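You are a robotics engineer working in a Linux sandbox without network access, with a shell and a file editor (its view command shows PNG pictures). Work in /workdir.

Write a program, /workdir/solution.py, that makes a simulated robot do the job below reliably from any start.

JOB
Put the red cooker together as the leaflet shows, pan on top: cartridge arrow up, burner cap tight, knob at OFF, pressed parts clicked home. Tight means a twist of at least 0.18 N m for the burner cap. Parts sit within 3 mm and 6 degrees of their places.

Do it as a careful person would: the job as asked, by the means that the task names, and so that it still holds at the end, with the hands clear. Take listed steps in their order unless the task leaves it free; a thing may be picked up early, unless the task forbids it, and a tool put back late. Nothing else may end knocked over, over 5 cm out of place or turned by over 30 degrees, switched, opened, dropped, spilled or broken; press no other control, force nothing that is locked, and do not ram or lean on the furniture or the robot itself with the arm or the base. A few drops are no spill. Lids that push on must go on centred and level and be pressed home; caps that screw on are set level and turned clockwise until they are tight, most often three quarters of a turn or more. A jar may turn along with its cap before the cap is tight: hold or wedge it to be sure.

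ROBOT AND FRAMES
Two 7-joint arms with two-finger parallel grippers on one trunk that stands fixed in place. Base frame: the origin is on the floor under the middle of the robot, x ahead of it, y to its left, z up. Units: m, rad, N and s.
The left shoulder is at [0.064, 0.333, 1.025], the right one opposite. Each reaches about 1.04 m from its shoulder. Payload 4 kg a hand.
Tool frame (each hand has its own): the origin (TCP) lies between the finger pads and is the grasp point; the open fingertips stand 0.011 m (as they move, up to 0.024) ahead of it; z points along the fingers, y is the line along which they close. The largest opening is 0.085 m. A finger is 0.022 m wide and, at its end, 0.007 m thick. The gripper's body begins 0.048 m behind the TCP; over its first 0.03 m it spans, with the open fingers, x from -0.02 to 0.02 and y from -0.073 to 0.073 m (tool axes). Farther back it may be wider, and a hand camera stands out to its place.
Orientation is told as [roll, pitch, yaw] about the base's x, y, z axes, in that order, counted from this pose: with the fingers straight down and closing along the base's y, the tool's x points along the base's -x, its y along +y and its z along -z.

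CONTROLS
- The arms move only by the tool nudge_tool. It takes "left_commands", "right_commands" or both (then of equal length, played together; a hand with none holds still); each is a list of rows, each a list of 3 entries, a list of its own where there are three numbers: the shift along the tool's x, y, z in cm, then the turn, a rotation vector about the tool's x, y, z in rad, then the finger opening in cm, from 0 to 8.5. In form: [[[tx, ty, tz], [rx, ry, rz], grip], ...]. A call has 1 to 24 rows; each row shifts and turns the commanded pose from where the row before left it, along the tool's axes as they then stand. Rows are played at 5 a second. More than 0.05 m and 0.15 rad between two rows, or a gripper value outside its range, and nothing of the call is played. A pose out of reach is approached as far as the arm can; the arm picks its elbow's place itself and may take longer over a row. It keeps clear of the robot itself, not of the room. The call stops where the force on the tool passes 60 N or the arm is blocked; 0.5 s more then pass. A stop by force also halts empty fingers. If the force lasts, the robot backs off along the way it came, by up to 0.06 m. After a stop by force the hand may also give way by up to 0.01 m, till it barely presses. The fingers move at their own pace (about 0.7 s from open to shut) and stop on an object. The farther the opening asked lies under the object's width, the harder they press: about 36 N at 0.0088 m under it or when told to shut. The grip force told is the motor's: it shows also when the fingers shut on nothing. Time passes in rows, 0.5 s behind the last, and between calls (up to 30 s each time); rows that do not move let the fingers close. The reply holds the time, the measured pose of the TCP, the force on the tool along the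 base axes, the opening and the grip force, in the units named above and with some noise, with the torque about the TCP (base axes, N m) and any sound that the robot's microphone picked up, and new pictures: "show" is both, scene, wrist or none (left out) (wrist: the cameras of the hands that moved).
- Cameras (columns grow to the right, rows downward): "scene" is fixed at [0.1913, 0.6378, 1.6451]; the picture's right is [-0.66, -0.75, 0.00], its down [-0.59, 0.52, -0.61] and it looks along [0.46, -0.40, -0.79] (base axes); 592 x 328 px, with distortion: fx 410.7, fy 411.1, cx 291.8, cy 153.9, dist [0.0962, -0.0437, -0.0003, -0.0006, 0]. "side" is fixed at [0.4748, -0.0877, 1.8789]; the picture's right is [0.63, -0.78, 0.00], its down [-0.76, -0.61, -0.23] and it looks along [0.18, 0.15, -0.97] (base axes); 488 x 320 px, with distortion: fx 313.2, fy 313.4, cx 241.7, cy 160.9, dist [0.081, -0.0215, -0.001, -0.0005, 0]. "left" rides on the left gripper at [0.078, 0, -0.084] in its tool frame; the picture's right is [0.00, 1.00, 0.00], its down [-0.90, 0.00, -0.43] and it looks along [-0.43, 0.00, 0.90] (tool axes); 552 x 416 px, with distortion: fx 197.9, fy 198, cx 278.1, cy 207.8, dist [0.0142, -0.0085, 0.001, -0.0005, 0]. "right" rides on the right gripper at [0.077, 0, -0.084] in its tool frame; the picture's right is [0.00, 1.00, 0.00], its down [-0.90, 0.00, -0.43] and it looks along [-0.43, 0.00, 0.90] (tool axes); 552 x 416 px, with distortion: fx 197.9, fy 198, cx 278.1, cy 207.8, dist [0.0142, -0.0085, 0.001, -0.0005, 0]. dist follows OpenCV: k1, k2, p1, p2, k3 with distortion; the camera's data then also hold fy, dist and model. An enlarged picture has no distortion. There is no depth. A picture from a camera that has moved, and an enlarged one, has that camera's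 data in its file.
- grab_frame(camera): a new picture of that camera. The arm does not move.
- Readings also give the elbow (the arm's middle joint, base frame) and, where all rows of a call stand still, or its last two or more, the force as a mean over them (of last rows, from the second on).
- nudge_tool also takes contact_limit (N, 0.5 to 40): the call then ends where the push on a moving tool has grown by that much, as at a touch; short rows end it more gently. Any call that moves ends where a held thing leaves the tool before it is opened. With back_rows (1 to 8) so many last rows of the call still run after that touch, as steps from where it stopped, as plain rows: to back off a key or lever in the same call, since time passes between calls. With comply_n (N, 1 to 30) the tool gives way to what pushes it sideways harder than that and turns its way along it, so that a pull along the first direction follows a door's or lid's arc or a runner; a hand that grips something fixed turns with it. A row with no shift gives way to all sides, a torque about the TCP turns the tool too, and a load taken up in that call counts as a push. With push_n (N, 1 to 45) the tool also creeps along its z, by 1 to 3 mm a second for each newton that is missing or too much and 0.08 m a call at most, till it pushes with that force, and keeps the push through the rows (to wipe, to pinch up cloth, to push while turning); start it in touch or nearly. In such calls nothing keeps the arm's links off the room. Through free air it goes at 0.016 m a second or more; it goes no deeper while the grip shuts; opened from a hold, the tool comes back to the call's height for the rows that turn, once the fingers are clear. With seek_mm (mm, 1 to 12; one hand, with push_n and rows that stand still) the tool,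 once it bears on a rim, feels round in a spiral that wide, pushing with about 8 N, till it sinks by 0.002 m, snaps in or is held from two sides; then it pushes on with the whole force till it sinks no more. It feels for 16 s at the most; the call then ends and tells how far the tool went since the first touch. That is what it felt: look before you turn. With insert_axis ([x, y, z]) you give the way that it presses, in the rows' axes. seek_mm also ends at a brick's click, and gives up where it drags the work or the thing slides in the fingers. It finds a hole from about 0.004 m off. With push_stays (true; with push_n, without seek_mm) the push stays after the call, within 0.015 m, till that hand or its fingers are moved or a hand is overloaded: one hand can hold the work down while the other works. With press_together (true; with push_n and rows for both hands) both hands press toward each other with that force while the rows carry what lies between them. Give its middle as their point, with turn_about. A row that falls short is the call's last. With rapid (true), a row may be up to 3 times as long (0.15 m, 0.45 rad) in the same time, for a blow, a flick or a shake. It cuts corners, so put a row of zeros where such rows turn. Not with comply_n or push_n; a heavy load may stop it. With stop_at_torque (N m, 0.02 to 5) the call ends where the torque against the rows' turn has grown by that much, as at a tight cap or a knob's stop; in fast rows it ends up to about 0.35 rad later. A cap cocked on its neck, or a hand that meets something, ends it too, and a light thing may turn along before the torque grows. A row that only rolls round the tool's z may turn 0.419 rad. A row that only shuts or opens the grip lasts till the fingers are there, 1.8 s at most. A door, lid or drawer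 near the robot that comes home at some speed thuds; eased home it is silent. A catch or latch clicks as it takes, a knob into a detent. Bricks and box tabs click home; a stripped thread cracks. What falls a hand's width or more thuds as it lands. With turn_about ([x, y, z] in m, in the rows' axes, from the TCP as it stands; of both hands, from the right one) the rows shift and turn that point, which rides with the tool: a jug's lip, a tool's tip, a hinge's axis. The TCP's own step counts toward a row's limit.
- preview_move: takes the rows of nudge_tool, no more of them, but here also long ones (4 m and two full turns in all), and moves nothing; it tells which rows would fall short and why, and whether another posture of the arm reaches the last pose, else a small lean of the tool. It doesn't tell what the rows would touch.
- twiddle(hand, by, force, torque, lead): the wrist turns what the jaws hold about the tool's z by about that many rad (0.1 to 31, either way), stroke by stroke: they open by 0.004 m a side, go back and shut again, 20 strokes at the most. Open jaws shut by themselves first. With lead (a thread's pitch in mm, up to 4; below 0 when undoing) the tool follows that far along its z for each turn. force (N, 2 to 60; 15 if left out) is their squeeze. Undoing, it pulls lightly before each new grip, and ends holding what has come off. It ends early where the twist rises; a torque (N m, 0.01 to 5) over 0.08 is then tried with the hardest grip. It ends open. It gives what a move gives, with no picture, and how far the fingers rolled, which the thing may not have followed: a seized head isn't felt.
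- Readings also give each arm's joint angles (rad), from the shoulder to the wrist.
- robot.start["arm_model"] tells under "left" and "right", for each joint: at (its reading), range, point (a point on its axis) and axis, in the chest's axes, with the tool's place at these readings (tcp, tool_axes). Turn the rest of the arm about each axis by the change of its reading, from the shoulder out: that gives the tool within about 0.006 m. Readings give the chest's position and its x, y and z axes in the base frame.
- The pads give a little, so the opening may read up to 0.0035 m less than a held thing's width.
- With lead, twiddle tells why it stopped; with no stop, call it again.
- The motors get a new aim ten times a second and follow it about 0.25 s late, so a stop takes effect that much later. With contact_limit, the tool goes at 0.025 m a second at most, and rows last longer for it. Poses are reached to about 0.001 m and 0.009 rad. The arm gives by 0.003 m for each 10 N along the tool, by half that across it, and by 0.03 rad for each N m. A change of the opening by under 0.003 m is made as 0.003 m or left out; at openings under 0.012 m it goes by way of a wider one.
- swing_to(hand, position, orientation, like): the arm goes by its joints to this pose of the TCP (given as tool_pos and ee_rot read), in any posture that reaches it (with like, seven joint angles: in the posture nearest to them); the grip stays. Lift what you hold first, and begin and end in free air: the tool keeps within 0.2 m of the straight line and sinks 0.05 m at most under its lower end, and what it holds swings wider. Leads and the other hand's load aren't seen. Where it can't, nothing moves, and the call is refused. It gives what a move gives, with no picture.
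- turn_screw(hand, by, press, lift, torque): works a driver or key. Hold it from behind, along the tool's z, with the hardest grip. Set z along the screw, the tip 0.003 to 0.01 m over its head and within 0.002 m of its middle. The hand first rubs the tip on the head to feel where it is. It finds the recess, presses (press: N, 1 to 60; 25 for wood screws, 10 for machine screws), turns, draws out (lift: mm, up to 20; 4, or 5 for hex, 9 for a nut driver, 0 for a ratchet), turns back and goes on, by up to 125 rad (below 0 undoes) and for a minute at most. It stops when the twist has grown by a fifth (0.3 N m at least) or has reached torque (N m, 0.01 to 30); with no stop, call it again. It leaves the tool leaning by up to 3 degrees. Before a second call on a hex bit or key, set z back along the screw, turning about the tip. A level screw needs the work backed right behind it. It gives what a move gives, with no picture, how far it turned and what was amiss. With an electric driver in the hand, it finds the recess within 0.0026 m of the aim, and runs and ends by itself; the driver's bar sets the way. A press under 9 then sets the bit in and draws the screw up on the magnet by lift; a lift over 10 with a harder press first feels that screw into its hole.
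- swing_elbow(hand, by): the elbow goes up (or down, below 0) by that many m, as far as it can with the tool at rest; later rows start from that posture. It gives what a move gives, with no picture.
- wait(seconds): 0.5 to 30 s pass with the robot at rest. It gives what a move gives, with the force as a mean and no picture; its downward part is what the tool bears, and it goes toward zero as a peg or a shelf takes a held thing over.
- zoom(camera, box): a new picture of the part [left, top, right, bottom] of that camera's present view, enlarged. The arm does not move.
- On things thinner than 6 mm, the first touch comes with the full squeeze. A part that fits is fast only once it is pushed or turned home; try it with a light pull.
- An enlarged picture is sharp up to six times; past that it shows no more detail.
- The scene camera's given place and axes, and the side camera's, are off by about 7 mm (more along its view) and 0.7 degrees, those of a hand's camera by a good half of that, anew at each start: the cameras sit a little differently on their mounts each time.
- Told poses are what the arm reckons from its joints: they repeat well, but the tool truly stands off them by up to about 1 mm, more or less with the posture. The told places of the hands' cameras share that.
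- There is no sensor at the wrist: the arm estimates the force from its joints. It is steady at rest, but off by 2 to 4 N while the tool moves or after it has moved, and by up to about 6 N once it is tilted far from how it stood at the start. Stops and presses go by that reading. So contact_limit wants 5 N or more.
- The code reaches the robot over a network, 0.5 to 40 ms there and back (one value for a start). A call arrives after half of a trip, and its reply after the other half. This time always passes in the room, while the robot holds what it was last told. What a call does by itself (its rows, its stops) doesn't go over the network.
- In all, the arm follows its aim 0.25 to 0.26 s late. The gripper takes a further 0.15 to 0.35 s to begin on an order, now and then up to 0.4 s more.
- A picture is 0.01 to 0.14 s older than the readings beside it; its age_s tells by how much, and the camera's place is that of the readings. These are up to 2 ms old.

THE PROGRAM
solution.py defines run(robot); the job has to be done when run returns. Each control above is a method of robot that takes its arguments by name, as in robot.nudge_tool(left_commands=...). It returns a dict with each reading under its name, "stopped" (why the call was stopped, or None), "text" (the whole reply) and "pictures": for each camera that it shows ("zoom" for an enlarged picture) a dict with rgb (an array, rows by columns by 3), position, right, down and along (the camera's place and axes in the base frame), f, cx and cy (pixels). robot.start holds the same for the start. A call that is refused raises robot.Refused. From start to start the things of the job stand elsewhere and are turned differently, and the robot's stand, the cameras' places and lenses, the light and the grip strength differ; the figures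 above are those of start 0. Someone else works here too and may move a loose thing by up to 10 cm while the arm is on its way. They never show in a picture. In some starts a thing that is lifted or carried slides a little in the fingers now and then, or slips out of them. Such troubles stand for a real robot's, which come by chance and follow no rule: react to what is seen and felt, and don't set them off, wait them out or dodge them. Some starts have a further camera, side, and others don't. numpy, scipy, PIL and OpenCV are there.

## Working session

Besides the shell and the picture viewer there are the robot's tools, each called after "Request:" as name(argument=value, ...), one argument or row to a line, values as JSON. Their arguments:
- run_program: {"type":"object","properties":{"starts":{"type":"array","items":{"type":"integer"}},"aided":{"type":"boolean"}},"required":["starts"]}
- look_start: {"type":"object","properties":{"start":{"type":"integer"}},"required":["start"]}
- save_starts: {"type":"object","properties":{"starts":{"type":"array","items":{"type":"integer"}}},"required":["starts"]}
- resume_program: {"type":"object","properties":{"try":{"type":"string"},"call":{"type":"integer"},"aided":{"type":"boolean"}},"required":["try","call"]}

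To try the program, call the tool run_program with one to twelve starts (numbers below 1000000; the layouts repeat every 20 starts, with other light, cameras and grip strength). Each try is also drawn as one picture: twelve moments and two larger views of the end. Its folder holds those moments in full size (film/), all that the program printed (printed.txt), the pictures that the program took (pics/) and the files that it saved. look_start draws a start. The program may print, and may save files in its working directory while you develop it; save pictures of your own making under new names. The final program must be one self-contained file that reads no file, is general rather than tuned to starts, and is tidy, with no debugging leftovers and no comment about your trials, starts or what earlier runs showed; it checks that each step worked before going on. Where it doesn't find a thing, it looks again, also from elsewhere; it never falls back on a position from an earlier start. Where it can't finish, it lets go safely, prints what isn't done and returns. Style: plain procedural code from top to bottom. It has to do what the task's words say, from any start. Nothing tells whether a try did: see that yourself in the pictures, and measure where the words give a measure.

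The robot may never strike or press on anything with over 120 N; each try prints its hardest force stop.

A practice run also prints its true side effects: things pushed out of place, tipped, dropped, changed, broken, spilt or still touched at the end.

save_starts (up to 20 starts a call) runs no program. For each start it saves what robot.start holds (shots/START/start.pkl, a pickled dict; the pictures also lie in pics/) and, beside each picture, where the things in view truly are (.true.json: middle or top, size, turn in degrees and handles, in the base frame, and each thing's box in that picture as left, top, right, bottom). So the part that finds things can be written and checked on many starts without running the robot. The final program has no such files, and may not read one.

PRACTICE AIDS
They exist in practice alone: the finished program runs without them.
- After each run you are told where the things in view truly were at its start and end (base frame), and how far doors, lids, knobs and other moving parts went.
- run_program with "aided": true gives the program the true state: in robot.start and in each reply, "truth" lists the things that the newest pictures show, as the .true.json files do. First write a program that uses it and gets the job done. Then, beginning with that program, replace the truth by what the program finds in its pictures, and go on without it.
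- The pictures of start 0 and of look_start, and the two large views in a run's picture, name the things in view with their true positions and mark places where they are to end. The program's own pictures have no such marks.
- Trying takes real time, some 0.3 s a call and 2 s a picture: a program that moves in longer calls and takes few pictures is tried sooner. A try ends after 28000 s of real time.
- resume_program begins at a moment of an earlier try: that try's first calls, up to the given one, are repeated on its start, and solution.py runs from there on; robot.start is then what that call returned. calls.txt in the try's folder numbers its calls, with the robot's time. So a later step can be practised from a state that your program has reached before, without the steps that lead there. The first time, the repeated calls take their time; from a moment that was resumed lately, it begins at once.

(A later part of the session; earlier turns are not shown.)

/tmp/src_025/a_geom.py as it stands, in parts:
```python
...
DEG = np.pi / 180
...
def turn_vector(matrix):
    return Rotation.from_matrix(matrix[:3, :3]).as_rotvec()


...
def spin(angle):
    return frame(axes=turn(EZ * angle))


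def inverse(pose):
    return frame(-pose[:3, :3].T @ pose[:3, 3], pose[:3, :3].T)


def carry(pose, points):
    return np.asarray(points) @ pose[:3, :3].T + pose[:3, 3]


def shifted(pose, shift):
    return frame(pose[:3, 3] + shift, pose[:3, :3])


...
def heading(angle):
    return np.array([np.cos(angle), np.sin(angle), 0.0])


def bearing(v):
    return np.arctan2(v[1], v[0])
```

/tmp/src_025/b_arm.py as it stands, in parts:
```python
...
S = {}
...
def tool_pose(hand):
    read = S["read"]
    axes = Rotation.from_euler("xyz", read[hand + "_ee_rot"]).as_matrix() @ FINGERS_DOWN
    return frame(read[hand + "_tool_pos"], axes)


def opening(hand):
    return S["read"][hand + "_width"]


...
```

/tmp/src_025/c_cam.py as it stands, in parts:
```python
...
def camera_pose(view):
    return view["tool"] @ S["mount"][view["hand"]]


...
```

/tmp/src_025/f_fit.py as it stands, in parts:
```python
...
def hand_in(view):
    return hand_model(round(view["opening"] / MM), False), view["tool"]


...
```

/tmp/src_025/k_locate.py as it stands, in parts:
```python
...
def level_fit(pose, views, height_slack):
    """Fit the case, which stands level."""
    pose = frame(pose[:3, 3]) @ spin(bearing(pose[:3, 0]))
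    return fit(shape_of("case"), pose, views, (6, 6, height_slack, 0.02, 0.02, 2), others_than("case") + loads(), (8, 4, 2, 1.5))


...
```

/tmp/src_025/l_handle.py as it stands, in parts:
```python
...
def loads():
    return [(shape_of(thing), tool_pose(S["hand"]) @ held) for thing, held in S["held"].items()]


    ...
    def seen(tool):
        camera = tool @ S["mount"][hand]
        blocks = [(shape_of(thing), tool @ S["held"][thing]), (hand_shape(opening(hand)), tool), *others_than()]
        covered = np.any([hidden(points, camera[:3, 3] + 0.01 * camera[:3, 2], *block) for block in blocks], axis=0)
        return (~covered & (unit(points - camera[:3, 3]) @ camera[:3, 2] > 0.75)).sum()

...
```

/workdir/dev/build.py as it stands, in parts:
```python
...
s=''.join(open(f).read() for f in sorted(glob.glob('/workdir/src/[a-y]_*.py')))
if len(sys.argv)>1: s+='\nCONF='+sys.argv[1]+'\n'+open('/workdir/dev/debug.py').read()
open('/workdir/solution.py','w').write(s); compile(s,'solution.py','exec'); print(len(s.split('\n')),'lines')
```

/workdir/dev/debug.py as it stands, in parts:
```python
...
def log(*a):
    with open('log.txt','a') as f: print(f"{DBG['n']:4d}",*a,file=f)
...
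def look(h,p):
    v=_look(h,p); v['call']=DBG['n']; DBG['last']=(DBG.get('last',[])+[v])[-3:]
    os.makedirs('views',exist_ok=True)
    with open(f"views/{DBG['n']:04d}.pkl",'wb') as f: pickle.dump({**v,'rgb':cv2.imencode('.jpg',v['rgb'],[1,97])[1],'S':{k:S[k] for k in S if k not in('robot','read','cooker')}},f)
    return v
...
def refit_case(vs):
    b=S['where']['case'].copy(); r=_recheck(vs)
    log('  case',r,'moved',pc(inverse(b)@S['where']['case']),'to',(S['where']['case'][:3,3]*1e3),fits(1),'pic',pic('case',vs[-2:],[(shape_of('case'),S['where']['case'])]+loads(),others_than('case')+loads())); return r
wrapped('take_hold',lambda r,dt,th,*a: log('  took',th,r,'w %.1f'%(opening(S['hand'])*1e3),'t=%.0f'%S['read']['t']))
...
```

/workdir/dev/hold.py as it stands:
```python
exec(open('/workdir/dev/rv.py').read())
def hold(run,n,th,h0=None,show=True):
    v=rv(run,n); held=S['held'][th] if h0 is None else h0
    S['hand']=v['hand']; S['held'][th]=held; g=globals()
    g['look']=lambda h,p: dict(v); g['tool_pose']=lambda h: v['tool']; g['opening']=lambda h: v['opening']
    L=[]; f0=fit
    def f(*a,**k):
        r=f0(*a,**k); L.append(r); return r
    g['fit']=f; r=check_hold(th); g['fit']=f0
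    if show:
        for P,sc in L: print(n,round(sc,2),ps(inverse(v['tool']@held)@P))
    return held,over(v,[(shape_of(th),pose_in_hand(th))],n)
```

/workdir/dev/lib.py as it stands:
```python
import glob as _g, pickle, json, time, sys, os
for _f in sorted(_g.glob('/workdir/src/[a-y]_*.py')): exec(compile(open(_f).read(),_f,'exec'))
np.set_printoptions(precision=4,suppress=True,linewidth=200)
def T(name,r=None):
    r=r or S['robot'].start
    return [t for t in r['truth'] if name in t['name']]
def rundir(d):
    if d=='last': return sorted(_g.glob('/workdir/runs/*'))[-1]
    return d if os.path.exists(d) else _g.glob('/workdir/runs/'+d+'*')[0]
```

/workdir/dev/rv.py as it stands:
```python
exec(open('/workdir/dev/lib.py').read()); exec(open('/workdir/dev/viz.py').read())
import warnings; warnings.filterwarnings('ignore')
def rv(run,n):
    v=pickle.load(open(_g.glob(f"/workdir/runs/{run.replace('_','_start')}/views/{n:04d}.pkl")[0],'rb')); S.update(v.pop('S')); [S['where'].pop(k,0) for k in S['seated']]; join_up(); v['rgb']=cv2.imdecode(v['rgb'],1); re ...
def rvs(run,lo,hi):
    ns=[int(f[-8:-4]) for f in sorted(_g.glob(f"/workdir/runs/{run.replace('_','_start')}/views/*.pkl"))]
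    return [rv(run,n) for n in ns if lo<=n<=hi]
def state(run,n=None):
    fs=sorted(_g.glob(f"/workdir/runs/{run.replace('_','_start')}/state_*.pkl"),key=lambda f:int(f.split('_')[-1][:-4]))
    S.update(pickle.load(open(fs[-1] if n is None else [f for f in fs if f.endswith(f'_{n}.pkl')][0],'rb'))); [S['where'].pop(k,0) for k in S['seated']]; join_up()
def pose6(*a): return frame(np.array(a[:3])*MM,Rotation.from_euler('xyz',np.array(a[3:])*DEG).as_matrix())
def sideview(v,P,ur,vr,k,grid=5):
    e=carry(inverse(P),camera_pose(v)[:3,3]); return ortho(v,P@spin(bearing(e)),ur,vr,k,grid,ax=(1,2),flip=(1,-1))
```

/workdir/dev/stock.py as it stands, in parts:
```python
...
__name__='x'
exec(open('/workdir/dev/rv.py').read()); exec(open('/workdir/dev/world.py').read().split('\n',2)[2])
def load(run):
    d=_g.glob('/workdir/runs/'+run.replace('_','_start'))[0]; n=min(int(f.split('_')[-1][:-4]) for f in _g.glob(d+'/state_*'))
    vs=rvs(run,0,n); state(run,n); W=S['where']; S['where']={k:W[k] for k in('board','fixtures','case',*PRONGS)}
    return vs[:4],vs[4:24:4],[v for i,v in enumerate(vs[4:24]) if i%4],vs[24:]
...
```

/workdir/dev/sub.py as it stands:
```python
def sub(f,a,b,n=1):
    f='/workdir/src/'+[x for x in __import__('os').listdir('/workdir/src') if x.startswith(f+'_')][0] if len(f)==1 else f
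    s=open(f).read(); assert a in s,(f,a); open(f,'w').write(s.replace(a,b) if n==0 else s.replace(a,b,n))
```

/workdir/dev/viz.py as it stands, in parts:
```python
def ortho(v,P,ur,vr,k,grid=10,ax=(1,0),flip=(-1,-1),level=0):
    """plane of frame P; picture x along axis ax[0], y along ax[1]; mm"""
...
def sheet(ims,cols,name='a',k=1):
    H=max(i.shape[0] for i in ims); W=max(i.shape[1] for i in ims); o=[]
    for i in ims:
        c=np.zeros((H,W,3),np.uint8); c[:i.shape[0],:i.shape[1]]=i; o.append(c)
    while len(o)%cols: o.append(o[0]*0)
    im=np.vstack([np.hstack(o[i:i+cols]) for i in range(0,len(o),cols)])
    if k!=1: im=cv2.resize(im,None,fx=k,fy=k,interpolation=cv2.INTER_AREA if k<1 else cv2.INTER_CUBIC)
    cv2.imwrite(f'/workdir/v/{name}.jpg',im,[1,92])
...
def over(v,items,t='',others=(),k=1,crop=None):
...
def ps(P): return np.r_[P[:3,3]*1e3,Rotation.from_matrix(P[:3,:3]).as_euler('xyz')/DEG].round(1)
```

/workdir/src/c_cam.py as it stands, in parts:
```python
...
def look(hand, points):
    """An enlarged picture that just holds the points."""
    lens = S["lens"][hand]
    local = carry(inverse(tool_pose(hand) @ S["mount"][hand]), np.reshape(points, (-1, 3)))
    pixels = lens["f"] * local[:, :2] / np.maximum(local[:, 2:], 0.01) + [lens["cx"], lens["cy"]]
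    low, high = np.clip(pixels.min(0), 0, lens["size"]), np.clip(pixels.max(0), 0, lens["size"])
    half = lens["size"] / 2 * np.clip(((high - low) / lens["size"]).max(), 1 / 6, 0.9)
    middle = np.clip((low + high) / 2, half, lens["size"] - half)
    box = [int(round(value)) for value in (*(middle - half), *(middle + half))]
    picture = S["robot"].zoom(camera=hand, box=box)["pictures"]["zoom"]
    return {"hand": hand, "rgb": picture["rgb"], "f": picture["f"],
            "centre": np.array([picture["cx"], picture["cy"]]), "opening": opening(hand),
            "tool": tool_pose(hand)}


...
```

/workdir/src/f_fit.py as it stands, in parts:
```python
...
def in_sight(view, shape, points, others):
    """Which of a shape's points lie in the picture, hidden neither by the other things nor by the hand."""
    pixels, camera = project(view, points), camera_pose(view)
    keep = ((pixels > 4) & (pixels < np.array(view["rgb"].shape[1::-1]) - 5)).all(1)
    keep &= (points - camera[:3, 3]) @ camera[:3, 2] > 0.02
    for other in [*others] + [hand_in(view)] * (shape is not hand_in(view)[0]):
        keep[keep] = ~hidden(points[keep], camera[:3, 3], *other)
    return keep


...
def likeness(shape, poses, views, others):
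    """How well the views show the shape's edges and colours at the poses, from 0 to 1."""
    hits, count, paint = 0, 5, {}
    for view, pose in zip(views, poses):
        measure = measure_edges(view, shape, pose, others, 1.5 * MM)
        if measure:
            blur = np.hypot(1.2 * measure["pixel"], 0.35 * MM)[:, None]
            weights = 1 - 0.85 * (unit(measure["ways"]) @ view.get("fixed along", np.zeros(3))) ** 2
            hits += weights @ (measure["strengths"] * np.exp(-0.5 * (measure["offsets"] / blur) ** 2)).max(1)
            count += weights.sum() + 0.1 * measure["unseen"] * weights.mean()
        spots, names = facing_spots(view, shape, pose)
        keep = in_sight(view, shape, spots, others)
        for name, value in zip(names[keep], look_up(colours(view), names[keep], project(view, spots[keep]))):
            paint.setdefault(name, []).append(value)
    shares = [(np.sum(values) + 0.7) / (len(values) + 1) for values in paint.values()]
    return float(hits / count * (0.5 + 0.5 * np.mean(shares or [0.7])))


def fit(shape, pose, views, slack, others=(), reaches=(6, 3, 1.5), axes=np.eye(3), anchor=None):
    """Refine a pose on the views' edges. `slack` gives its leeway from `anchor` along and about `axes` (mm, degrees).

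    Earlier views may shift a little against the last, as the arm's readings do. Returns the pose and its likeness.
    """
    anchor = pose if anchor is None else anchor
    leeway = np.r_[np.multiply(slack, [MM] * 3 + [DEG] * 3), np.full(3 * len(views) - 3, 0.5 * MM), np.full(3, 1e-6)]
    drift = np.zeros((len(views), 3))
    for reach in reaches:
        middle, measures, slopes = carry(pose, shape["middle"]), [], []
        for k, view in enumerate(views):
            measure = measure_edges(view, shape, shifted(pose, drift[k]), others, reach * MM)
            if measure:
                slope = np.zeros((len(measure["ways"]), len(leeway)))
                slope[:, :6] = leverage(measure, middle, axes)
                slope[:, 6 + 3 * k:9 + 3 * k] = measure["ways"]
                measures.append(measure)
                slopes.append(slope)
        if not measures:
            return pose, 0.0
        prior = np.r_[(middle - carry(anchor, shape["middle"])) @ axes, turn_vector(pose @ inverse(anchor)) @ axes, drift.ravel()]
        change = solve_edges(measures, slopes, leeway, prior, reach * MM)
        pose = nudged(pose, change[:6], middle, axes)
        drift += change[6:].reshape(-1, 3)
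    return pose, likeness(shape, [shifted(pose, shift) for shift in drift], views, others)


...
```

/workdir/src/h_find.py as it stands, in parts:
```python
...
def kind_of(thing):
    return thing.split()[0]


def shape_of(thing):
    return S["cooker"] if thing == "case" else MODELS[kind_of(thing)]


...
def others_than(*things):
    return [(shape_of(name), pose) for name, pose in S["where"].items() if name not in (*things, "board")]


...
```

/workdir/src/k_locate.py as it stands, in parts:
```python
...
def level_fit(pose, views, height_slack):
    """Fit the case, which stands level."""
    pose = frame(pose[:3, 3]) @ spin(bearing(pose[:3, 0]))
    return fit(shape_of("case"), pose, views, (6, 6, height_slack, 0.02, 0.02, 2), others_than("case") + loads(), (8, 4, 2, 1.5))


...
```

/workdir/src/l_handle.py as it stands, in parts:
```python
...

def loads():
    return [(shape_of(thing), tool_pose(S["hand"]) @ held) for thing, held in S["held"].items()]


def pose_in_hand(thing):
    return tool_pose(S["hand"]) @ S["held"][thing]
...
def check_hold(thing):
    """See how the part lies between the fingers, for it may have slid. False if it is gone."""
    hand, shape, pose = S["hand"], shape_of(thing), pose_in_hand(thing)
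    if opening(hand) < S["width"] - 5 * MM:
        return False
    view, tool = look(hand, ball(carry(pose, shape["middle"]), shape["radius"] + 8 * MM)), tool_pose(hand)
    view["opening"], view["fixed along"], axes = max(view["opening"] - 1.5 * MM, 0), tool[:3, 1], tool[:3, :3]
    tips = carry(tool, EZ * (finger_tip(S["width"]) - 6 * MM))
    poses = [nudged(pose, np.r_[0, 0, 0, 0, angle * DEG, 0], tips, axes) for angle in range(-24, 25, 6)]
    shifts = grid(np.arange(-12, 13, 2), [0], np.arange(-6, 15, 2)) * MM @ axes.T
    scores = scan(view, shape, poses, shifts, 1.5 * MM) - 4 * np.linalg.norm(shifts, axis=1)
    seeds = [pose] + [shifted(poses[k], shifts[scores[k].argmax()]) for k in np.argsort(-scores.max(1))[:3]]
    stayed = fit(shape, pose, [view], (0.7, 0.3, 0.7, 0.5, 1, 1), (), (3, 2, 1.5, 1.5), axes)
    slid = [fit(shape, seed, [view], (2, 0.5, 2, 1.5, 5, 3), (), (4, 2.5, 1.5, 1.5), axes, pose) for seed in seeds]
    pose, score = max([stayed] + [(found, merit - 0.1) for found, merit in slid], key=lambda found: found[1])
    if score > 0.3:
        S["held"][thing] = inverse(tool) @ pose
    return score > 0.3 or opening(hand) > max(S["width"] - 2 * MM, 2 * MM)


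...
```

```bash
cd /workdir; cat > /tmp/e2.py <<'E'
exec(open('/workdir/dev/sub.py').read())
sub('c','''    return {"hand": hand, "rgb": picture["rgb"], "f": picture["f"],
            "centre": np.array([picture["cx"], picture["cy"]]), "opening": opening(hand),
            "tool": tool_pose(hand)}''','''    return {"hand": hand, "rgb": picture["rgb"], "f": picture["f"], "centre": np.array([picture["cx"], picture["cy"]]),
            "opening": opening(hand), "tool": tool_pose(hand),
            "loads": [(shape_of(thing), tool_pose(hand) @ held) for thing, held in S["held"].items()]}''')
sub('f','''hidden neither by the other things nor by the hand."""''','''hidden neither by the other things nor by the hand and its load."""''')
sub('f','''    for other in [*others] + [hand_in(view)] * (shape is not hand_in(view)[0]):''','''    for other in [*others] + [near for near in (hand_in(view), *view["loads"]) if near[0] is not shape]:''')
sub('f','''0.1 * measure["unseen"] * weights.mean()''','''min(0.1 * measure["unseen"], 10) * weights.mean()''')
sub('k','''others_than("case") + loads(), (8''','''others_than("case"), (8''')
sub('l','''def loads():
    return [(shape_of(thing), tool_pose(S["hand"]) @ held) for thing, held in S["held"].items()]


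''','')
sub('/workdir/dev/rv.py',"v['rgb']=cv2.imdecode(v['rgb'],1);","v['rgb']=cv2.imdecode(v['rgb'],1); v['loads']=[(shape_of(t),v['tool']@h) for t,h in S['held'].items()];")
sub('/workdir/dev/debug.py',"[(shape_of('case'),S['where']['case'])]+loads(),others_than('case')+loads())","[(shape_of('case'),S['where']['case'])],others_than('case'))")
sub('/workdir/dev/debug.py',"{**v,'rgb'","{**v,'loads':0,'rgb'")
E
python3 /tmp/e2.py; cat > dev/refit.py <<'E'
# replay all case refits made with a load: refit.py run thing...
exec(open('/workdir/dev/rv.py').read())
import re
def refits(r,things):
  for d in sorted(_g.glob(f'/workdir/runs/{r}_*')):
    run=r+'_'+d.split('start')[-1]; seen=set()
    for l in open(d+'/log.txt'):
        m=re.match(r'\s*(\d+) +case (True|False) .* (\S+) pic',l)
        if not m: continue
        n=int(m[1]); rv(run,n)
        if not S['held']: continue
        th=list(S['held'])[0]
        if kind_of(th) not in things or th in seen: continue
        seen.add(th); large=shape_of(th)['radius']>0.06
        vs=rvs(run,n-8,n); vs=[vs[-3],vs[-1]] if large else vs[-2:]
        yield run,n,th,vs,float(m[3])
if sys.argv[0].endswith('refit.py'):
  for run,n,th,vs,old in refits(sys.argv[1],sys.argv[2:]):
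    c=S['where']['case']; o=f'{run} {n} {th} old {old:.2f}'
    for name,w in (('both',vs),('last',vs[-1:])):
        P,sc=level_fit(c,w,0.5); o+=f' | {name} {sc:.2f} {ps(inverse(c)@P)[[0,1,5]]} off '+' '.join('%.2f'%level_fit(shifted(c,r*heading(a)),w,0.5)[1] for r,a in((0.02,0.5),(0.03,1.57),(0.04,3.14),(0.06,4)))
    print(o,flush=True)
E
python3 dev/refit.py 025 plate cartridge hood pan
```

```text
025_220 191 plate old 0.32 | both 0.62 [ 0.1 -0.  -0.1] off 0.16 0.22 0.15 0.08 | last 0.53 [ 0.   0.1 -0.1] off 0.17 0.19 0.13 0.07
025_220 354 cartridge old 0.53 | both 0.64 [-0.3  1.7  0.4] off 0.16 0.27 0.16 0.12 | last 0.66 [-0.3  1.7  0.2] off 0.15 0.27 0.18 0.15
025_220 388 hood old 0.54 | both 0.65 [0.3 0.2 0. ] off 0.16 0.26 0.17 0.16 | last 0.65 [ 0.1 -0.1 -0.4] off 0.16 0.30 0.16 0.17
025_220 516 pan old 0.41 | both 0.61 [-0.6  0.9  0.1] off 0.18 0.24 0.18 0.13 | last 0.62 [-0.9  0.9  0.3] off 0.18 0.29 0.22 0.12
025_222 208 plate old 0.21 | both 0.61 [0.6 0.1 0.1] off 0.13 0.21 0.18 0.10 | last 0.54 [1.1 0.1 0.6] off 0.15 0.11 0.14 0.06
025_222 299 cartridge old 0.55 | both 0.66 [-0.1  0.6  0.2] off 0.15 0.28 0.17 0.12 | last 0.63 [-0.2  0.5  0.1] off 0.13 0.29 0.16 0.14
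025_222 357 hood old 0.55 | both 0.66 [ 0.1  0.8 -0.1] off 0.15 0.28 0.17 0.14 | last 0.68 [-0.1  0.9 -0.3] off 0.17 0.32 0.13 0.17
025_222 522 pan old 0.39 | both 0.66 [-0.2 -1.  -0.2] off 0.19 0.25 0.18 0.11 | last 0.62 [-0.3 -1.3 -0.4] off 0.21 0.30 0.31 0.19
025_223 234 plate old 0.31 | both 0.67 [-0.1 -0.1 -0.1] off 0.15 0.18 0.24 0.08 | last 0.55 [ 0.1 -0.   0.2] off 0.13 0.14 0.13 0.09
025_223 396 cartridge old 0.60 | both 0.70 [0.1 1.  0.5] off 0.17 0.28 0.17 0.12 | last 0.69 [-0.   1.   0.4] off 0.16 0.29 0.16 0.15
025_223 453 hood old 0.57 | both 0.69 [-0.2 -0.2  0. ] off 0.17 0.29 0.16 0.16 | last 0.66 [-0.3 -0.3 -0. ] off 0.19 0.31 0.15 0.18
025_223 618 pan old 0.47 | both 0.61 [-0.5  0.3  0.3] off 0.19 0.24 0.18 0.13 | last 0.65 [-0.4  0.3  0.3] off 0.17 0.23 0.22 0.13
025_226 333 plate old 0.24 | both 0.68 [-0.4  0.5 -0.2] off 0.16 0.20 0.21 0.11 | last 0.63 [-0.3  0.5 -0.2] off 0.14 0.10 0.13 0.10
025_226 577 cartridge old 0.56 | both 0.62 [-1.   0.6  0.2] off 0.16 0.26 0.18 0.14 | last 0.63 [-1.   0.2 -0. ] off 0.17 0.27 0.18 0.15
025_226 635 hood old 0.56 | both 0.65 [ 0.2 -0.2  0.1] off 0.18 0.27 0.18 0.17 | last 0.67 [-0.4 -0.3 -0.5] off 0.20 0.29 0.14 0.18
025_226 786 pan old 0.53 | both 0.62 [ 0.1 -0.8  0. ] off 0.22 0.30 0.16 0.13 | last 0.62 [ 0.1 -0.9 -0. ] off 0.22 0.31 0.17 0.13
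025_227 210 plate old 0.22 | both 0.62 [ 0.2  0.3 -0.1] off 0.14 0.20 0.20 0.10 | last 0.54 [ 0.3  0.2 -0. ] off 0.19 0.13 0.14 0.09
025_227 614 cartridge old 0.48 | both 0.55 [-1.1  0.   0.3] off 0.17 0.24 0.16 0.12 | last 0.58 [-0.9 -0.4  0.2] off 0.17 0.28 0.18 0.16
025_227 650 hood old 0.52 | both 0.54 [-0.3 -0.4  0.4] off 0.17 0.25 0.15 0.14 | last 0.62 [-0.3 -0.4  0.1] off 0.17 0.27 0.17 0.16
025_227 971 pan old 0.51 | both 0.63 [-0.   0.  -0.1] off 0.18 0.23 0.17 0.12 | last 0.69 [ 0.   0.1 -0.2] off 0.15 0.31 0.21 0.14
025_229 211 plate old 0.25 | both 0.62 [-0.1  0.   0.1] off 0.16 0.23 0.18 0.07 | last 0.61 [-0.2  0.1  0.1] off 0.11 0.19 0.18 0.08
025_229 1375 cartridge old 0.63 | both 0.79 [0.1 2.3 0.2] off 0.19 0.39 0.22 0.07 | last 0.77 [0.1 2.2 0.1] off 0.18 0.37 0.22 0.09
025_229 1429 hood old 0.59 | both 0.77 [0.3 0.3 0.1] off 0.20 0.34 0.18 0.10 | last 0.77 [ 0.3  0.1 -0.1] off 0.21 0.37 0.18 0.12
025_229 1581 pan old 0.56 | both 0.68 [-0.4 -0.1  0.1] off 0.21 0.26 0.20 0.08 | last 0.62 [-0.4 -0.2  0.2] off 0.21 0.27 0.21 0.08
025_232 211 plate old 0.35 | both 0.68 [0.  0.3 0.1] off 0.17 0.24 0.17 0.07 | last 0.61 [0.  0.4 0. ] off 0.16 0.18 0.14 0.08
025_232 369 cartridge old 0.57 | both 0.65 [0.1 1.  0.2] off 0.13 0.25 0.17 0.11 | last 0.65 [0.2 0.9 0.1] off 0.15 0.28 0.16 0.13
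025_232 422 hood old 0.58 | both 0.69 [ 0.1  0.1 -0.1] off 0.16 0.27 0.16 0.15 | last 0.68 [ 0.1  0.1 -0. ] off 0.17 0.30 0.13 0.15
025_232 598 pan old 0.39 | both 0.56 [-0.2  0.9  0.3] off 0.16 0.21 0.17 0.12 | last 0.60 [-0.4  1.1  0.4] off 0.15 0.21 0.21 0.11
025_234 227 plate old 0.36 | both 0.68 [ 0.3 -0.4 -0.1] off 0.17 0.24 0.18 0.07 | last 0.62 [ 0.2 -0.4 -0.2] off 0.18 0.21 0.12 0.05
025_234 396 cartridge old 0.47 | both 0.54 [0.9 1.  0.3] off 0.15 0.24 0.16 0.12 | last 0.53 [0.8 0.9 0.1] off 0.14 0.26 0.15 0.13
025_234 452 hood old 0.48 | both 0.56 [-0.4  0.3  0.3] off 0.15 0.26 0.15 0.14 | last 0.60 [-1.4 -0.4 -0.7] off 0.15 0.31 0.14 0.17
025_234 599 pan old 0.39 | both 0.52 [-0.8 -0.9 -0. ] off 0.17 0.18 0.15 0.11 | last 0.53 [-1.  -0.4  0.4] off 0.19 0.20 0.18 0.11
```

```bash
cd /workdir; python3 dev/refit.py 025 pin drum cap prong lever knob > /tmp/r.txt; for k in pin drum cap "prong 1" "prong 2" "prong 3" "prong 4" lever knob; do echo "$k: true $(grep " $k old" /tmp/r.txt | sed 's/.*both \([0-9.]*\) .*/\1/' | tr '\n' ' ') false $(grep " $k old" /tmp/r.txt | sed 's/.*both.*\] off \(.*\) | last.*/\1/' | tr ' ' '\n' | sort -r | head -3 | tr '\n' ' ')"; done
```

```text
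pin: true 0.77 0.73 0.77 0.72 0.71 0.70 0.76 0.73  false 0.38 0.32 0.30 
drum: true 0.69 0.77 0.76 0.80 0.76 0.73 0.77 0.78  false 0.35 0.35 0.34 
cap: true 0.73 0.76 0.78 0.78 0.76 0.80 0.79 0.78  false 0.39 0.37 0.37 
prong 1: true 0.65 0.69 0.67 0.72 0.19 0.70 0.73  false 0.37 0.34 0.34 
prong 2: true 0.64 0.68 0.69 0.64 0.77 0.70 0.59  false 0.38 0.37 0.30 
prong 3: true 0.58 0.64 0.62 0.57 0.80 0.63 0.60  false 0.29 0.26 0.20 
prong 4: true 0.59 0.59 0.63 0.52 0.73 0.62 0.56  false 0.22 0.20 0.20 
lever: true 0.56 0.65 0.66 0.72 0.61 0.74 0.72 0.60  false 0.31 0.29 0.29 
knob: true 0.48 0.63 0.58 0.62 0.53 0.65 0.57 0.56  false 0.28 0.26 0.25 
```

```bash
cd /workdir; cat > /tmp/e3.py <<'E'
exec(open('/workdir/dev/sub.py').read())
sub('f','''axes=np.eye(3), anchor=None):
    """Refine a pose on the views' edges. `slack` gives its leeway from `anchor` along and about `axes` (mm, degrees).
''','''axes=np.eye(3), anchor=None, pivot=None):
    """Refine a pose on the views' edges. `slack` gives its leeway from `anchor` along and about `axes` at `pivot` (mm, degrees).
''')
sub('f','''    anchor = pose if anchor is None else anchor
''','''    anchor, pivot = pose if anchor is None else anchor, shape["middle"] if pivot is None else pivot
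''')
sub('f','''middle, measures, slopes = carry(pose, shape["middle"]), [], []''','''middle, measures, slopes = carry(pose, pivot), [], []''')
sub('f','''(middle - carry(anchor, shape["middle"])) @ axes''','''(middle - carry(anchor, pivot)) @ axes''')
sub('l','''    stayed = fit(shape, pose, [view], (0.7, 0.3, 0.7, 0.5, 1, 1), (), (3, 2, 1.5, 1.5), axes)
    slid = [fit(shape, seed, [view], (2, 0.5, 2, 1.5, 5, 3), (), (4, 2.5, 1.5, 1.5), axes, pose) for seed in seeds]
''','''    pivot = carry(inverse(pose), tips)
    stayed = fit(shape, pose, [view], (0.7, 0.3, 0.7, 0.5, 1, 1), (), (3, 2, 1.5, 1.5), axes, pose, pivot)
    slid = [fit(shape, seed, [view], (2, 0.5, 2, 1.5, 5, 3), (), (4, 2.5, 1.5, 1.5), axes, pose, pivot) for seed in seeds]
''')
E
python3 /tmp/e3.py; cat > dev/holds.py <<'E'
# replay all hold checks: holds.py run kinds...
exec(open('/workdir/dev/hold.py').read())
import re
def holds(r,kinds):
  for d in sorted(_g.glob(f'/workdir/runs/{r}_*')):
    run=r+'_'+d.split('start')[-1]
    for l in open(d+'/log.txt'):
        m=re.match(r'\s*(\d+) +hold (\w+( \d)?) (True|False) w \S+ shift \[(.*?)\] turn \[(.*?)\] (.*) pic (\d+)',l)
        if m and kind_of(m[2]) in kinds: yield run,int(m[1]),m[2],np.array(m[5].split(),float),np.array(m[6].split(),float),m[7]
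if sys.argv[0].endswith('holds.py'):
  for run,n,th,sh,tu,sc in holds(sys.argv[1],sys.argv[2:]):
    if run=='025_229' and th=='plate': continue
    L=[]; f0=fit
    def f(*a,**k): L.append(f0(*a,**k)); return L[-1]
    fit=f; b,_=hold(run,n,th,show=False); fit=f0; a=S['held'][th]; m=shape_of(th)['middle']
    s2,t2=(carry(a,m)-carry(b,m))*1e3,turn_vector(a@inverse(b))/DEG
    if max(abs(sh).max(),abs(s2).max())>1.5 or max(abs(tu).max(),abs(t2).max())>2.5 or L[0][1]<0.4: print(run,n,th,'old',sh,tu,'new',s2.round(1),t2.round(1),' '.join('%.2f'%x[1] for x in L),flush=True)
E
python3 dev/holds.py 025 pin drum cap plate prong cartridge hood lever knob pan | sed 's/  */ /g'; python3 dev/holds.py 024 cap | sed 's/  */ /g'
```

```text
025_220 62 pin old [ 0.2 0. -0. ] [0.1 0.2 0.2] new [ 0.2 0. -0. ] [0.1 0.3 0.3] 0.39 0.38 0.39 0.19 0.20
025_220 317 prong 4 old [ 0.1 0.2 -7.1] [1.4 4.4 0.5] new [ 0.7 0. -8.1] [0.9 3.9 0.1] 0.41 0.42 0.71 0.74 0.74
025_220 419 lever old [2.7 0.2 3.5] [ 0. -0.2 -0.2] new [2.7 0.1 3.4] [-0.1 -1.3 0.2] 0.05 0.06 0.69 0.68 0.69
025_220 443 lever old [-1.7 -0. 1.6] [-0.1 -0.1 0.1] new [-1.6 0. 1.6] [-0.1 -0.2 0.1] 0.37 0.40 0.41 0.39 0.29
025_220 445 lever old [0.3 0.1 0.1] [-0.2 -2.6 0.2] new [0.3 0.1 0.1] [-0.2 -2.1 0.1] 0.41 0.41 0.46 0.46 0.46
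025_220 511 pan old [-6.7 0.4 -0.3] [-2.4 1.1 1.1] new [-8.3 1.1 -0.9] [-1.1 0.6 -1.1] 0.10 0.21 0.44 0.26 0.43
025_220 575 pan old [-3.9 0.2 -1. ] [-1.6 0.3 0.6] new [-2.1 3.1 -0.2] [-0.5 0.2 -3. ] 0.30 0.40 0.57 0.57 0.29
025_220 638 pan old [-4.2 0.2 -1.1] [-1.4 -0. 0.5] new [-2.6 2.9 -0.2] [-0.2 -0.1 -3. ] 0.31 0.42 0.58 0.58 0.31
025_220 821 pan old [-0.1 0.3 4.6] [-1.6 1.7 -0.2] new [-0.4 0.4 5. ] [-1.9 0.7 0. ] 0.29 0.30 0.52 0.42 0.35
025_222 122 cap old [-3.7 0.6 12.1] [-0.2 5.4 0.4] new [-2.7 0.5 12.7] [-0.2 8.1 0. ] 0.40 0.39 0.68 0.62 0.62
025_222 216 plate old [-0. -0. 2.4] [-0. -1.6 0.1] new [-0.1 0.1 3. ] [ 0. -2.1 0.1] 0.71 0.71 0.71 0.45 0.71
025_222 414 lever old [-0.1 0.1 0.6] [ 0.4 -3.4 0.1] new [-0. 0.1 0.5] [ 0.3 -3.8 0.1] 0.47 0.51 0.51 0.51 0.51
025_222 516 pan old [-7.6 -0.1 -0.9] [-0. -0.5 1. ] new [-7.3 0. -1.2] [ 0.6 -0.5 1.3] 0.20 0.25 0.49 0.42 0.37
025_223 233 plate old [0.1 0.1 6.4] [-0.1 -4.6 -0. ] new [0. 0. 6.3] [-0.2 -4.3 -0. ] 0.70 0.70 0.70 0.58 0.34
025_223 612 pan old [-2.8 1.7 1.4] [-1.5 0.4 -1.8] new [-2.8 1.7 1.3] [-1.3 0.1 -2. ] 0.24 0.57 0.61 0.61 0.40
025_226 687 lever old [ 1. -0.1 -1.2] [-0.1 1.8 -0.3] new [ 1.1 -0.1 -1.3] [-0.1 1.7 -0.6] 0.37 0.39 0.40 0.40 0.40
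025_226 709 lever old [-0.3 -0. 0.3] [ 0.2 -2.7 0. ] new [-0.4 -0. 0.3] [ 0.1 -2.6 0. ] 0.46 0.47 0.50 0.46 0.46
025_226 780 pan old [ 6.9 0. -2.3] [-1. 0.2 2.2] new [ 7. -3.5 -2.3] [0.7 0.2 5.3] 0.33 0.40 0.58 0.28 0.59
025_227 284 plate old [ 0.2 -0. 6. ] [ 0.1 -4.7 0.2] new [0.1 0.1 6.1] [ 0.1 -4.6 0.1] 0.51 0.61 0.68 0.43 0.33
025_227 294 plate old [-0.7 -0.3 4.9] [-0. -3.4 -0.1] new [-0.7 -0.3 4.9] [-0. -3.4 -0.1] 0.57 0.73 0.73 0.73 0.31
025_227 333 plate old [-0. -0.3 6.5] [-0.2 -5. -0.1] new [-0. -0.4 6.6] [-0.2 -5. -0.1] 0.50 0.68 0.68 0.39 0.32
025_227 759 lever old [ 1. 0. -1.1] [-0. 2.8 -0.1] new [ 1.1 0. -1.2] [-0.1 2.8 -0.3] 0.50 0.51 0.51 0.51 0.51
025_227 809 lever old [ 0.3 0.1 -5.6] [ -0.2 -31.6 0.2] new [ 0.3 -0. -5.6] [ 0.2 -31.6 0.1] 0.56 0.59 0.63 0.66 0.49
025_227 811 lever old [1.2 0.1 3.2] [ 0.1 -6.1 0.1] new [1.2 0. 3.2] [ 0.1 -6.1 0. ] 0.27 0.45 0.61 0.61 0.62
025_227 966 pan old [-2.1 0.2 1.7] [-1.7 0.4 1. ] new [-6.4 1.3 0.7] [-0.3 0.4 -3.6] 0.26 0.45 0.49 0.59 0.47
025_227 995 pan old [0. 0. 1.1] [-3.1 -0.3 0.6] new [-0.4 1.1 1.2] [-2.9 -0.4 -0.6] 0.38 0.39 0.63 0.63 0.21
025_229 1482 lever old [-0.2 0. -0.4] [ 0. -2.9 -0. ] new [-0.3 0. -0.4] [-0. -2.8 -0. ] 0.46 0.48 0.48 0.31 0.32
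025_229 1550 pan old [0.9 1.6 5.6] [ 0.3 -0.7 0.5] new [0.8 2.5 3.2] [-2. -2.1 2.8] 0.33 0.40 0.45 0.42 0.30
025_229 1553 pan old [0.6 0.3 3.3] [-3.1 -6. 1.6] new [0.7 0.6 3.5] [-3.1 -6.5 1.4] 0.25 0.44 0.47 0.45 0.28
025_229 1576 pan old [-0.9 0.6 3.7] [-2.7 0. -0.9] new [-0.9 0.7 3.6] [-2.7 -0.2 -0.9] 0.35 0.38 0.50 0.50 0.29
025_232 268 prong 2 old [-0. 0.1 -0.3] [-0.3 0.2 -0.3] new [-0.1 0.1 -0.3] [-0.3 0.3 -0.3] 0.37 0.38 0.41 0.32 0.32
025_232 497 lever old [-0.1 0.1 0.4] [-0.1 -3. -0. ] new [-0.1 0.1 0.4] [-0.1 -3. -0. ] 0.50 0.50 0.42 0.50 0.42
025_232 592 pan old [-5.3 -0.2 -0.8] [-2.2 0.8 1.3] new [-7.2 1.8 -1.9] [-0.4 0.3 -1.9] 0.31 0.33 0.18 0.48 0.34
025_232 597 pan old [-0.1 -0. 0.4] [-0.4 0.1 -0. ] new [-0.1 -0.1 0.4] [-0.2 0. -0. ] 0.39 0.36 0.16 0.39 0.28
025_234 483 lever old [0.4 0.1 1.8] [ 0.2 -0. -0.5] new [0.3 0.1 1.8] [ 0.2 -0. -0.5] 0.54 0.56 0.56 0.56 0.56
025_234 502 lever old [ 0.9 -0.2 -1.6] [-0.1 -1. -0.4] new [ 0.9 -0.2 -1.5] [-0.1 -1. -0.6] 0.50 0.55 0.55 0.54 0.55
025_234 504 lever old [ 0.9 0.1 -0.4] [-0.1 2.8 -0.6] new [ 0.9 0.1 -0.4] [-0.2 2.8 -0.6] 0.55 0.57 0.56 0.56 0.48
025_234 593 pan old [-4.9 1.4 2.2] [-2.5 1.9 -2.3] new [-4.1 2.7 1. ] [-1.2 0.2 -3.4] 0.27 0.47 0.54 0.28 0.27
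024_202 126 cap old [-3.4 0.5 11.5] [-0.2 4.1 -0.4] new [-3.3 0.5 11.6] [-0.2 4.4 -0.5] 0.45 0.45 0.58 0.36 0.38
024_202 128 cap old [0.7 0.5 3.6] [ 0. 5.6 -0.2] new [-0.4 0. 0.1] [-0. -0.9 0.1] 0.51 0.50 0.55 0.53 0.53
```

```bash
cd /workdir; dev/lg 025_222 108 150 | cut -c1-170; dev/lg 024_202 112 140 | cut -c1-170; cat > /tmp/t3.py <<'E'
exec(open('/workdir/dev/hold.py').read())
ims=[]
for run,n,th in (('025_222',122,'cap'),('024_202',126,'cap'),('025_227',809,'lever')):
    b,im=hold(run,n,th,show=False); v=rv(run,n)
    ims+=[over(v,[(shape_of(th),v['tool']@b)],'before'),im]
sheet(ims,2)
E
python3 /tmp/t3.py
```

```text
 109 best drum 695.2 139.3 797.2 0.0 -0.1 144.5 |case -0.5 55.1 45.3 0.0 -0.1 144.9 0.84 0s pic 11
 109 case True moved -0.0 0.1 -0.2 -0.0 0.0 -0.0 to [695.3 84.4 751.7] 0.71 pic 12
 109 home? drum True [0.5 0. 0.1]
 109 ===== drum True call 109 t=204 real 349
 114 best cap 533.4 452.4 752.0 -1.8 -24.6 4.4 |case -164.7 366.7 0.3 -1.8 -24.6 4.9 0.70 0s pic 13
 114 PLAN cap ('left', 'rest 588.6 445.1 751.9 0.0 0.0 90.0', 'cost 7.5', 'tilt 45', 'w 56/72/72', 'lean 20') 1s
 120 took cap True w 55.5 t=224
 121 {cl14} F [ 2.1 1. -1.7] w 55.5 | 
 122 hold cap True w 55.5 shift [-3.7 0.6 12.1] turn [-0.2 5.4 0.4] 0.41 0.37 0.64 0.60 0.60 pic 14
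 124 hold cap True w 55.5 shift [-0.1 0. 0.5] turn [-0.1 0.2 0.3] 0.59 0.59 0.53 0.58 0.59 pic 15
 128 {cl5} F [ 0. -0.6 -3.3] w 55.2 | row 7 : TOUCH
 135 best cap 588.5 456.2 752.1 -0.4 0.8 2.8 |case -109.7 370.9 0.5 -0.4 0.8 3.3 0.68 0s pic 16
 135 PLAN cap ('left', 'seat', 'cost 0.8', 'tilt 0', 'w 56/72/72', 'lean 1') 1s
 142 took cap True w 55.5 t=258
 143 {cl14} F [-0.8 -1.4 -1.9] w 55.5 | 
 144 hold cap True w 55.5 shift [-0.1 -0. 0.1] turn [ 0.1 -0.4 0.1] 0.69 0.70 0.70 0.70 0.70 pic 17
 146 hold cap True w 55.5 shift [ 0.1 -0. -0. ] turn [-0.1 -0.4 -0. ] 0.71 0.71 0.71 0.71 0.71 pic 18
 148 case True moved -0.5 -0.5 0.2 0.0 -0.0 0.1 to [694.7 83.9 751.9] 0.67 pic 19
 116 best cap 533.4 452.0 752.1 -2.2 -25.2 4.1 |case -165.4 366.4 0.5 -2.2 -25.2 4.6 0.73 0s pic 13
 116 PLAN cap ('left', 'rest 589.4 444.9 752.0 0.0 0.0 90.0', 'cost 7.5', 'tilt 45', 'w 56/72/72', 'lean 20') 1s
 124 took cap True w 55.8 t=214
 125 {cl14} F [-1.5 -1.2 -0.3] w 55.8 | 
 126 hold cap True w 55.8 shift [-3.4 0.5 11.5] turn [-0.2 4.1 -0.4] 0.45 0.45 0.59 0.44 0.38 pic 14
 128 hold cap True w 55.8 shift [0.7 0.5 3.6] turn [ 0. 5.6 -0.2] 0.52 0.51 0.62 0.52 0.59 pic 15
 132 {cl5} F [-1.9 -1. -0.1] w 55.8 | row 7 : TOUCH
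 139 best cap 589.3 457.7 752.2 -0.5 0.7 3.7 |case -109.6 372.6 0.5 -0.5 0.7 4.2 0.68 0s pic 16
 139 PLAN cap ('left', 'seat', 'cost 0.8', 'tilt 0', 'w 56/72/72', 'lean 1') 1s
```

View /workdir/v/a.jpg

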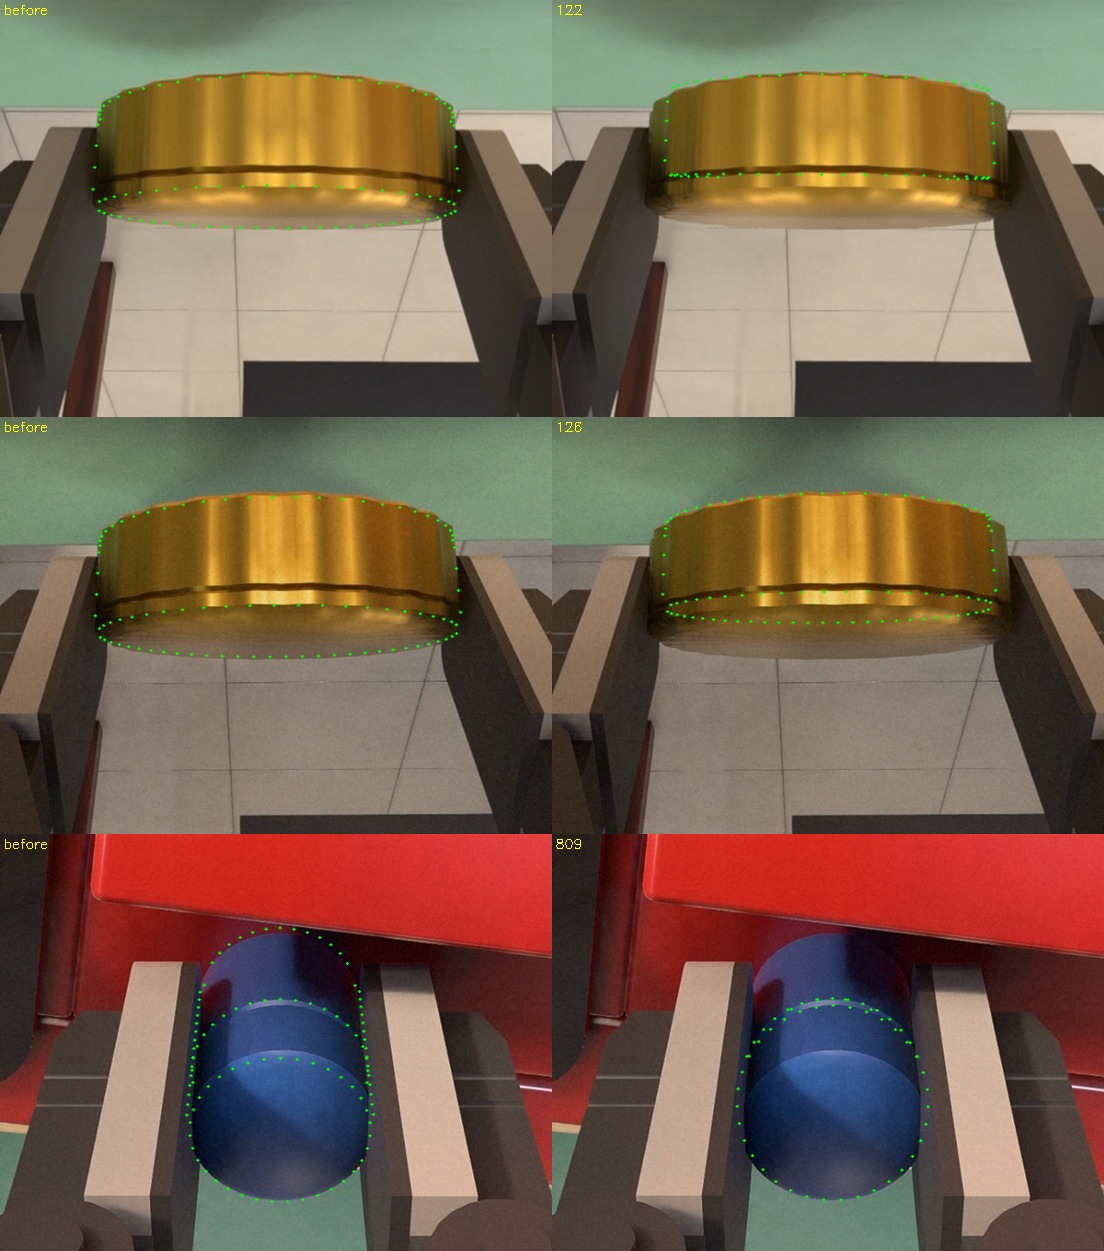

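```bash
cd /workdir; cat > /tmp/t4.py <<'E'
exec(open('/workdir/dev/hold.py').read())
ims=[]
for run,n,th in (('025_222',122,'cap'),('024_202',126,'cap')):
    v=rv(run,n); P=v['tool']@S['held'][th]; e=carry(inverse(P),camera_pose(v)[:3,3])
    ims.append(ortho(v,P@spin(bearing(e)),(-20,20),(-3,20),14,2,ax=(1,2),flip=(1,-1),level=27.7))
sheet(ims,2)
E
python3 /tmp/t4.py
```

```text
(no output)
```

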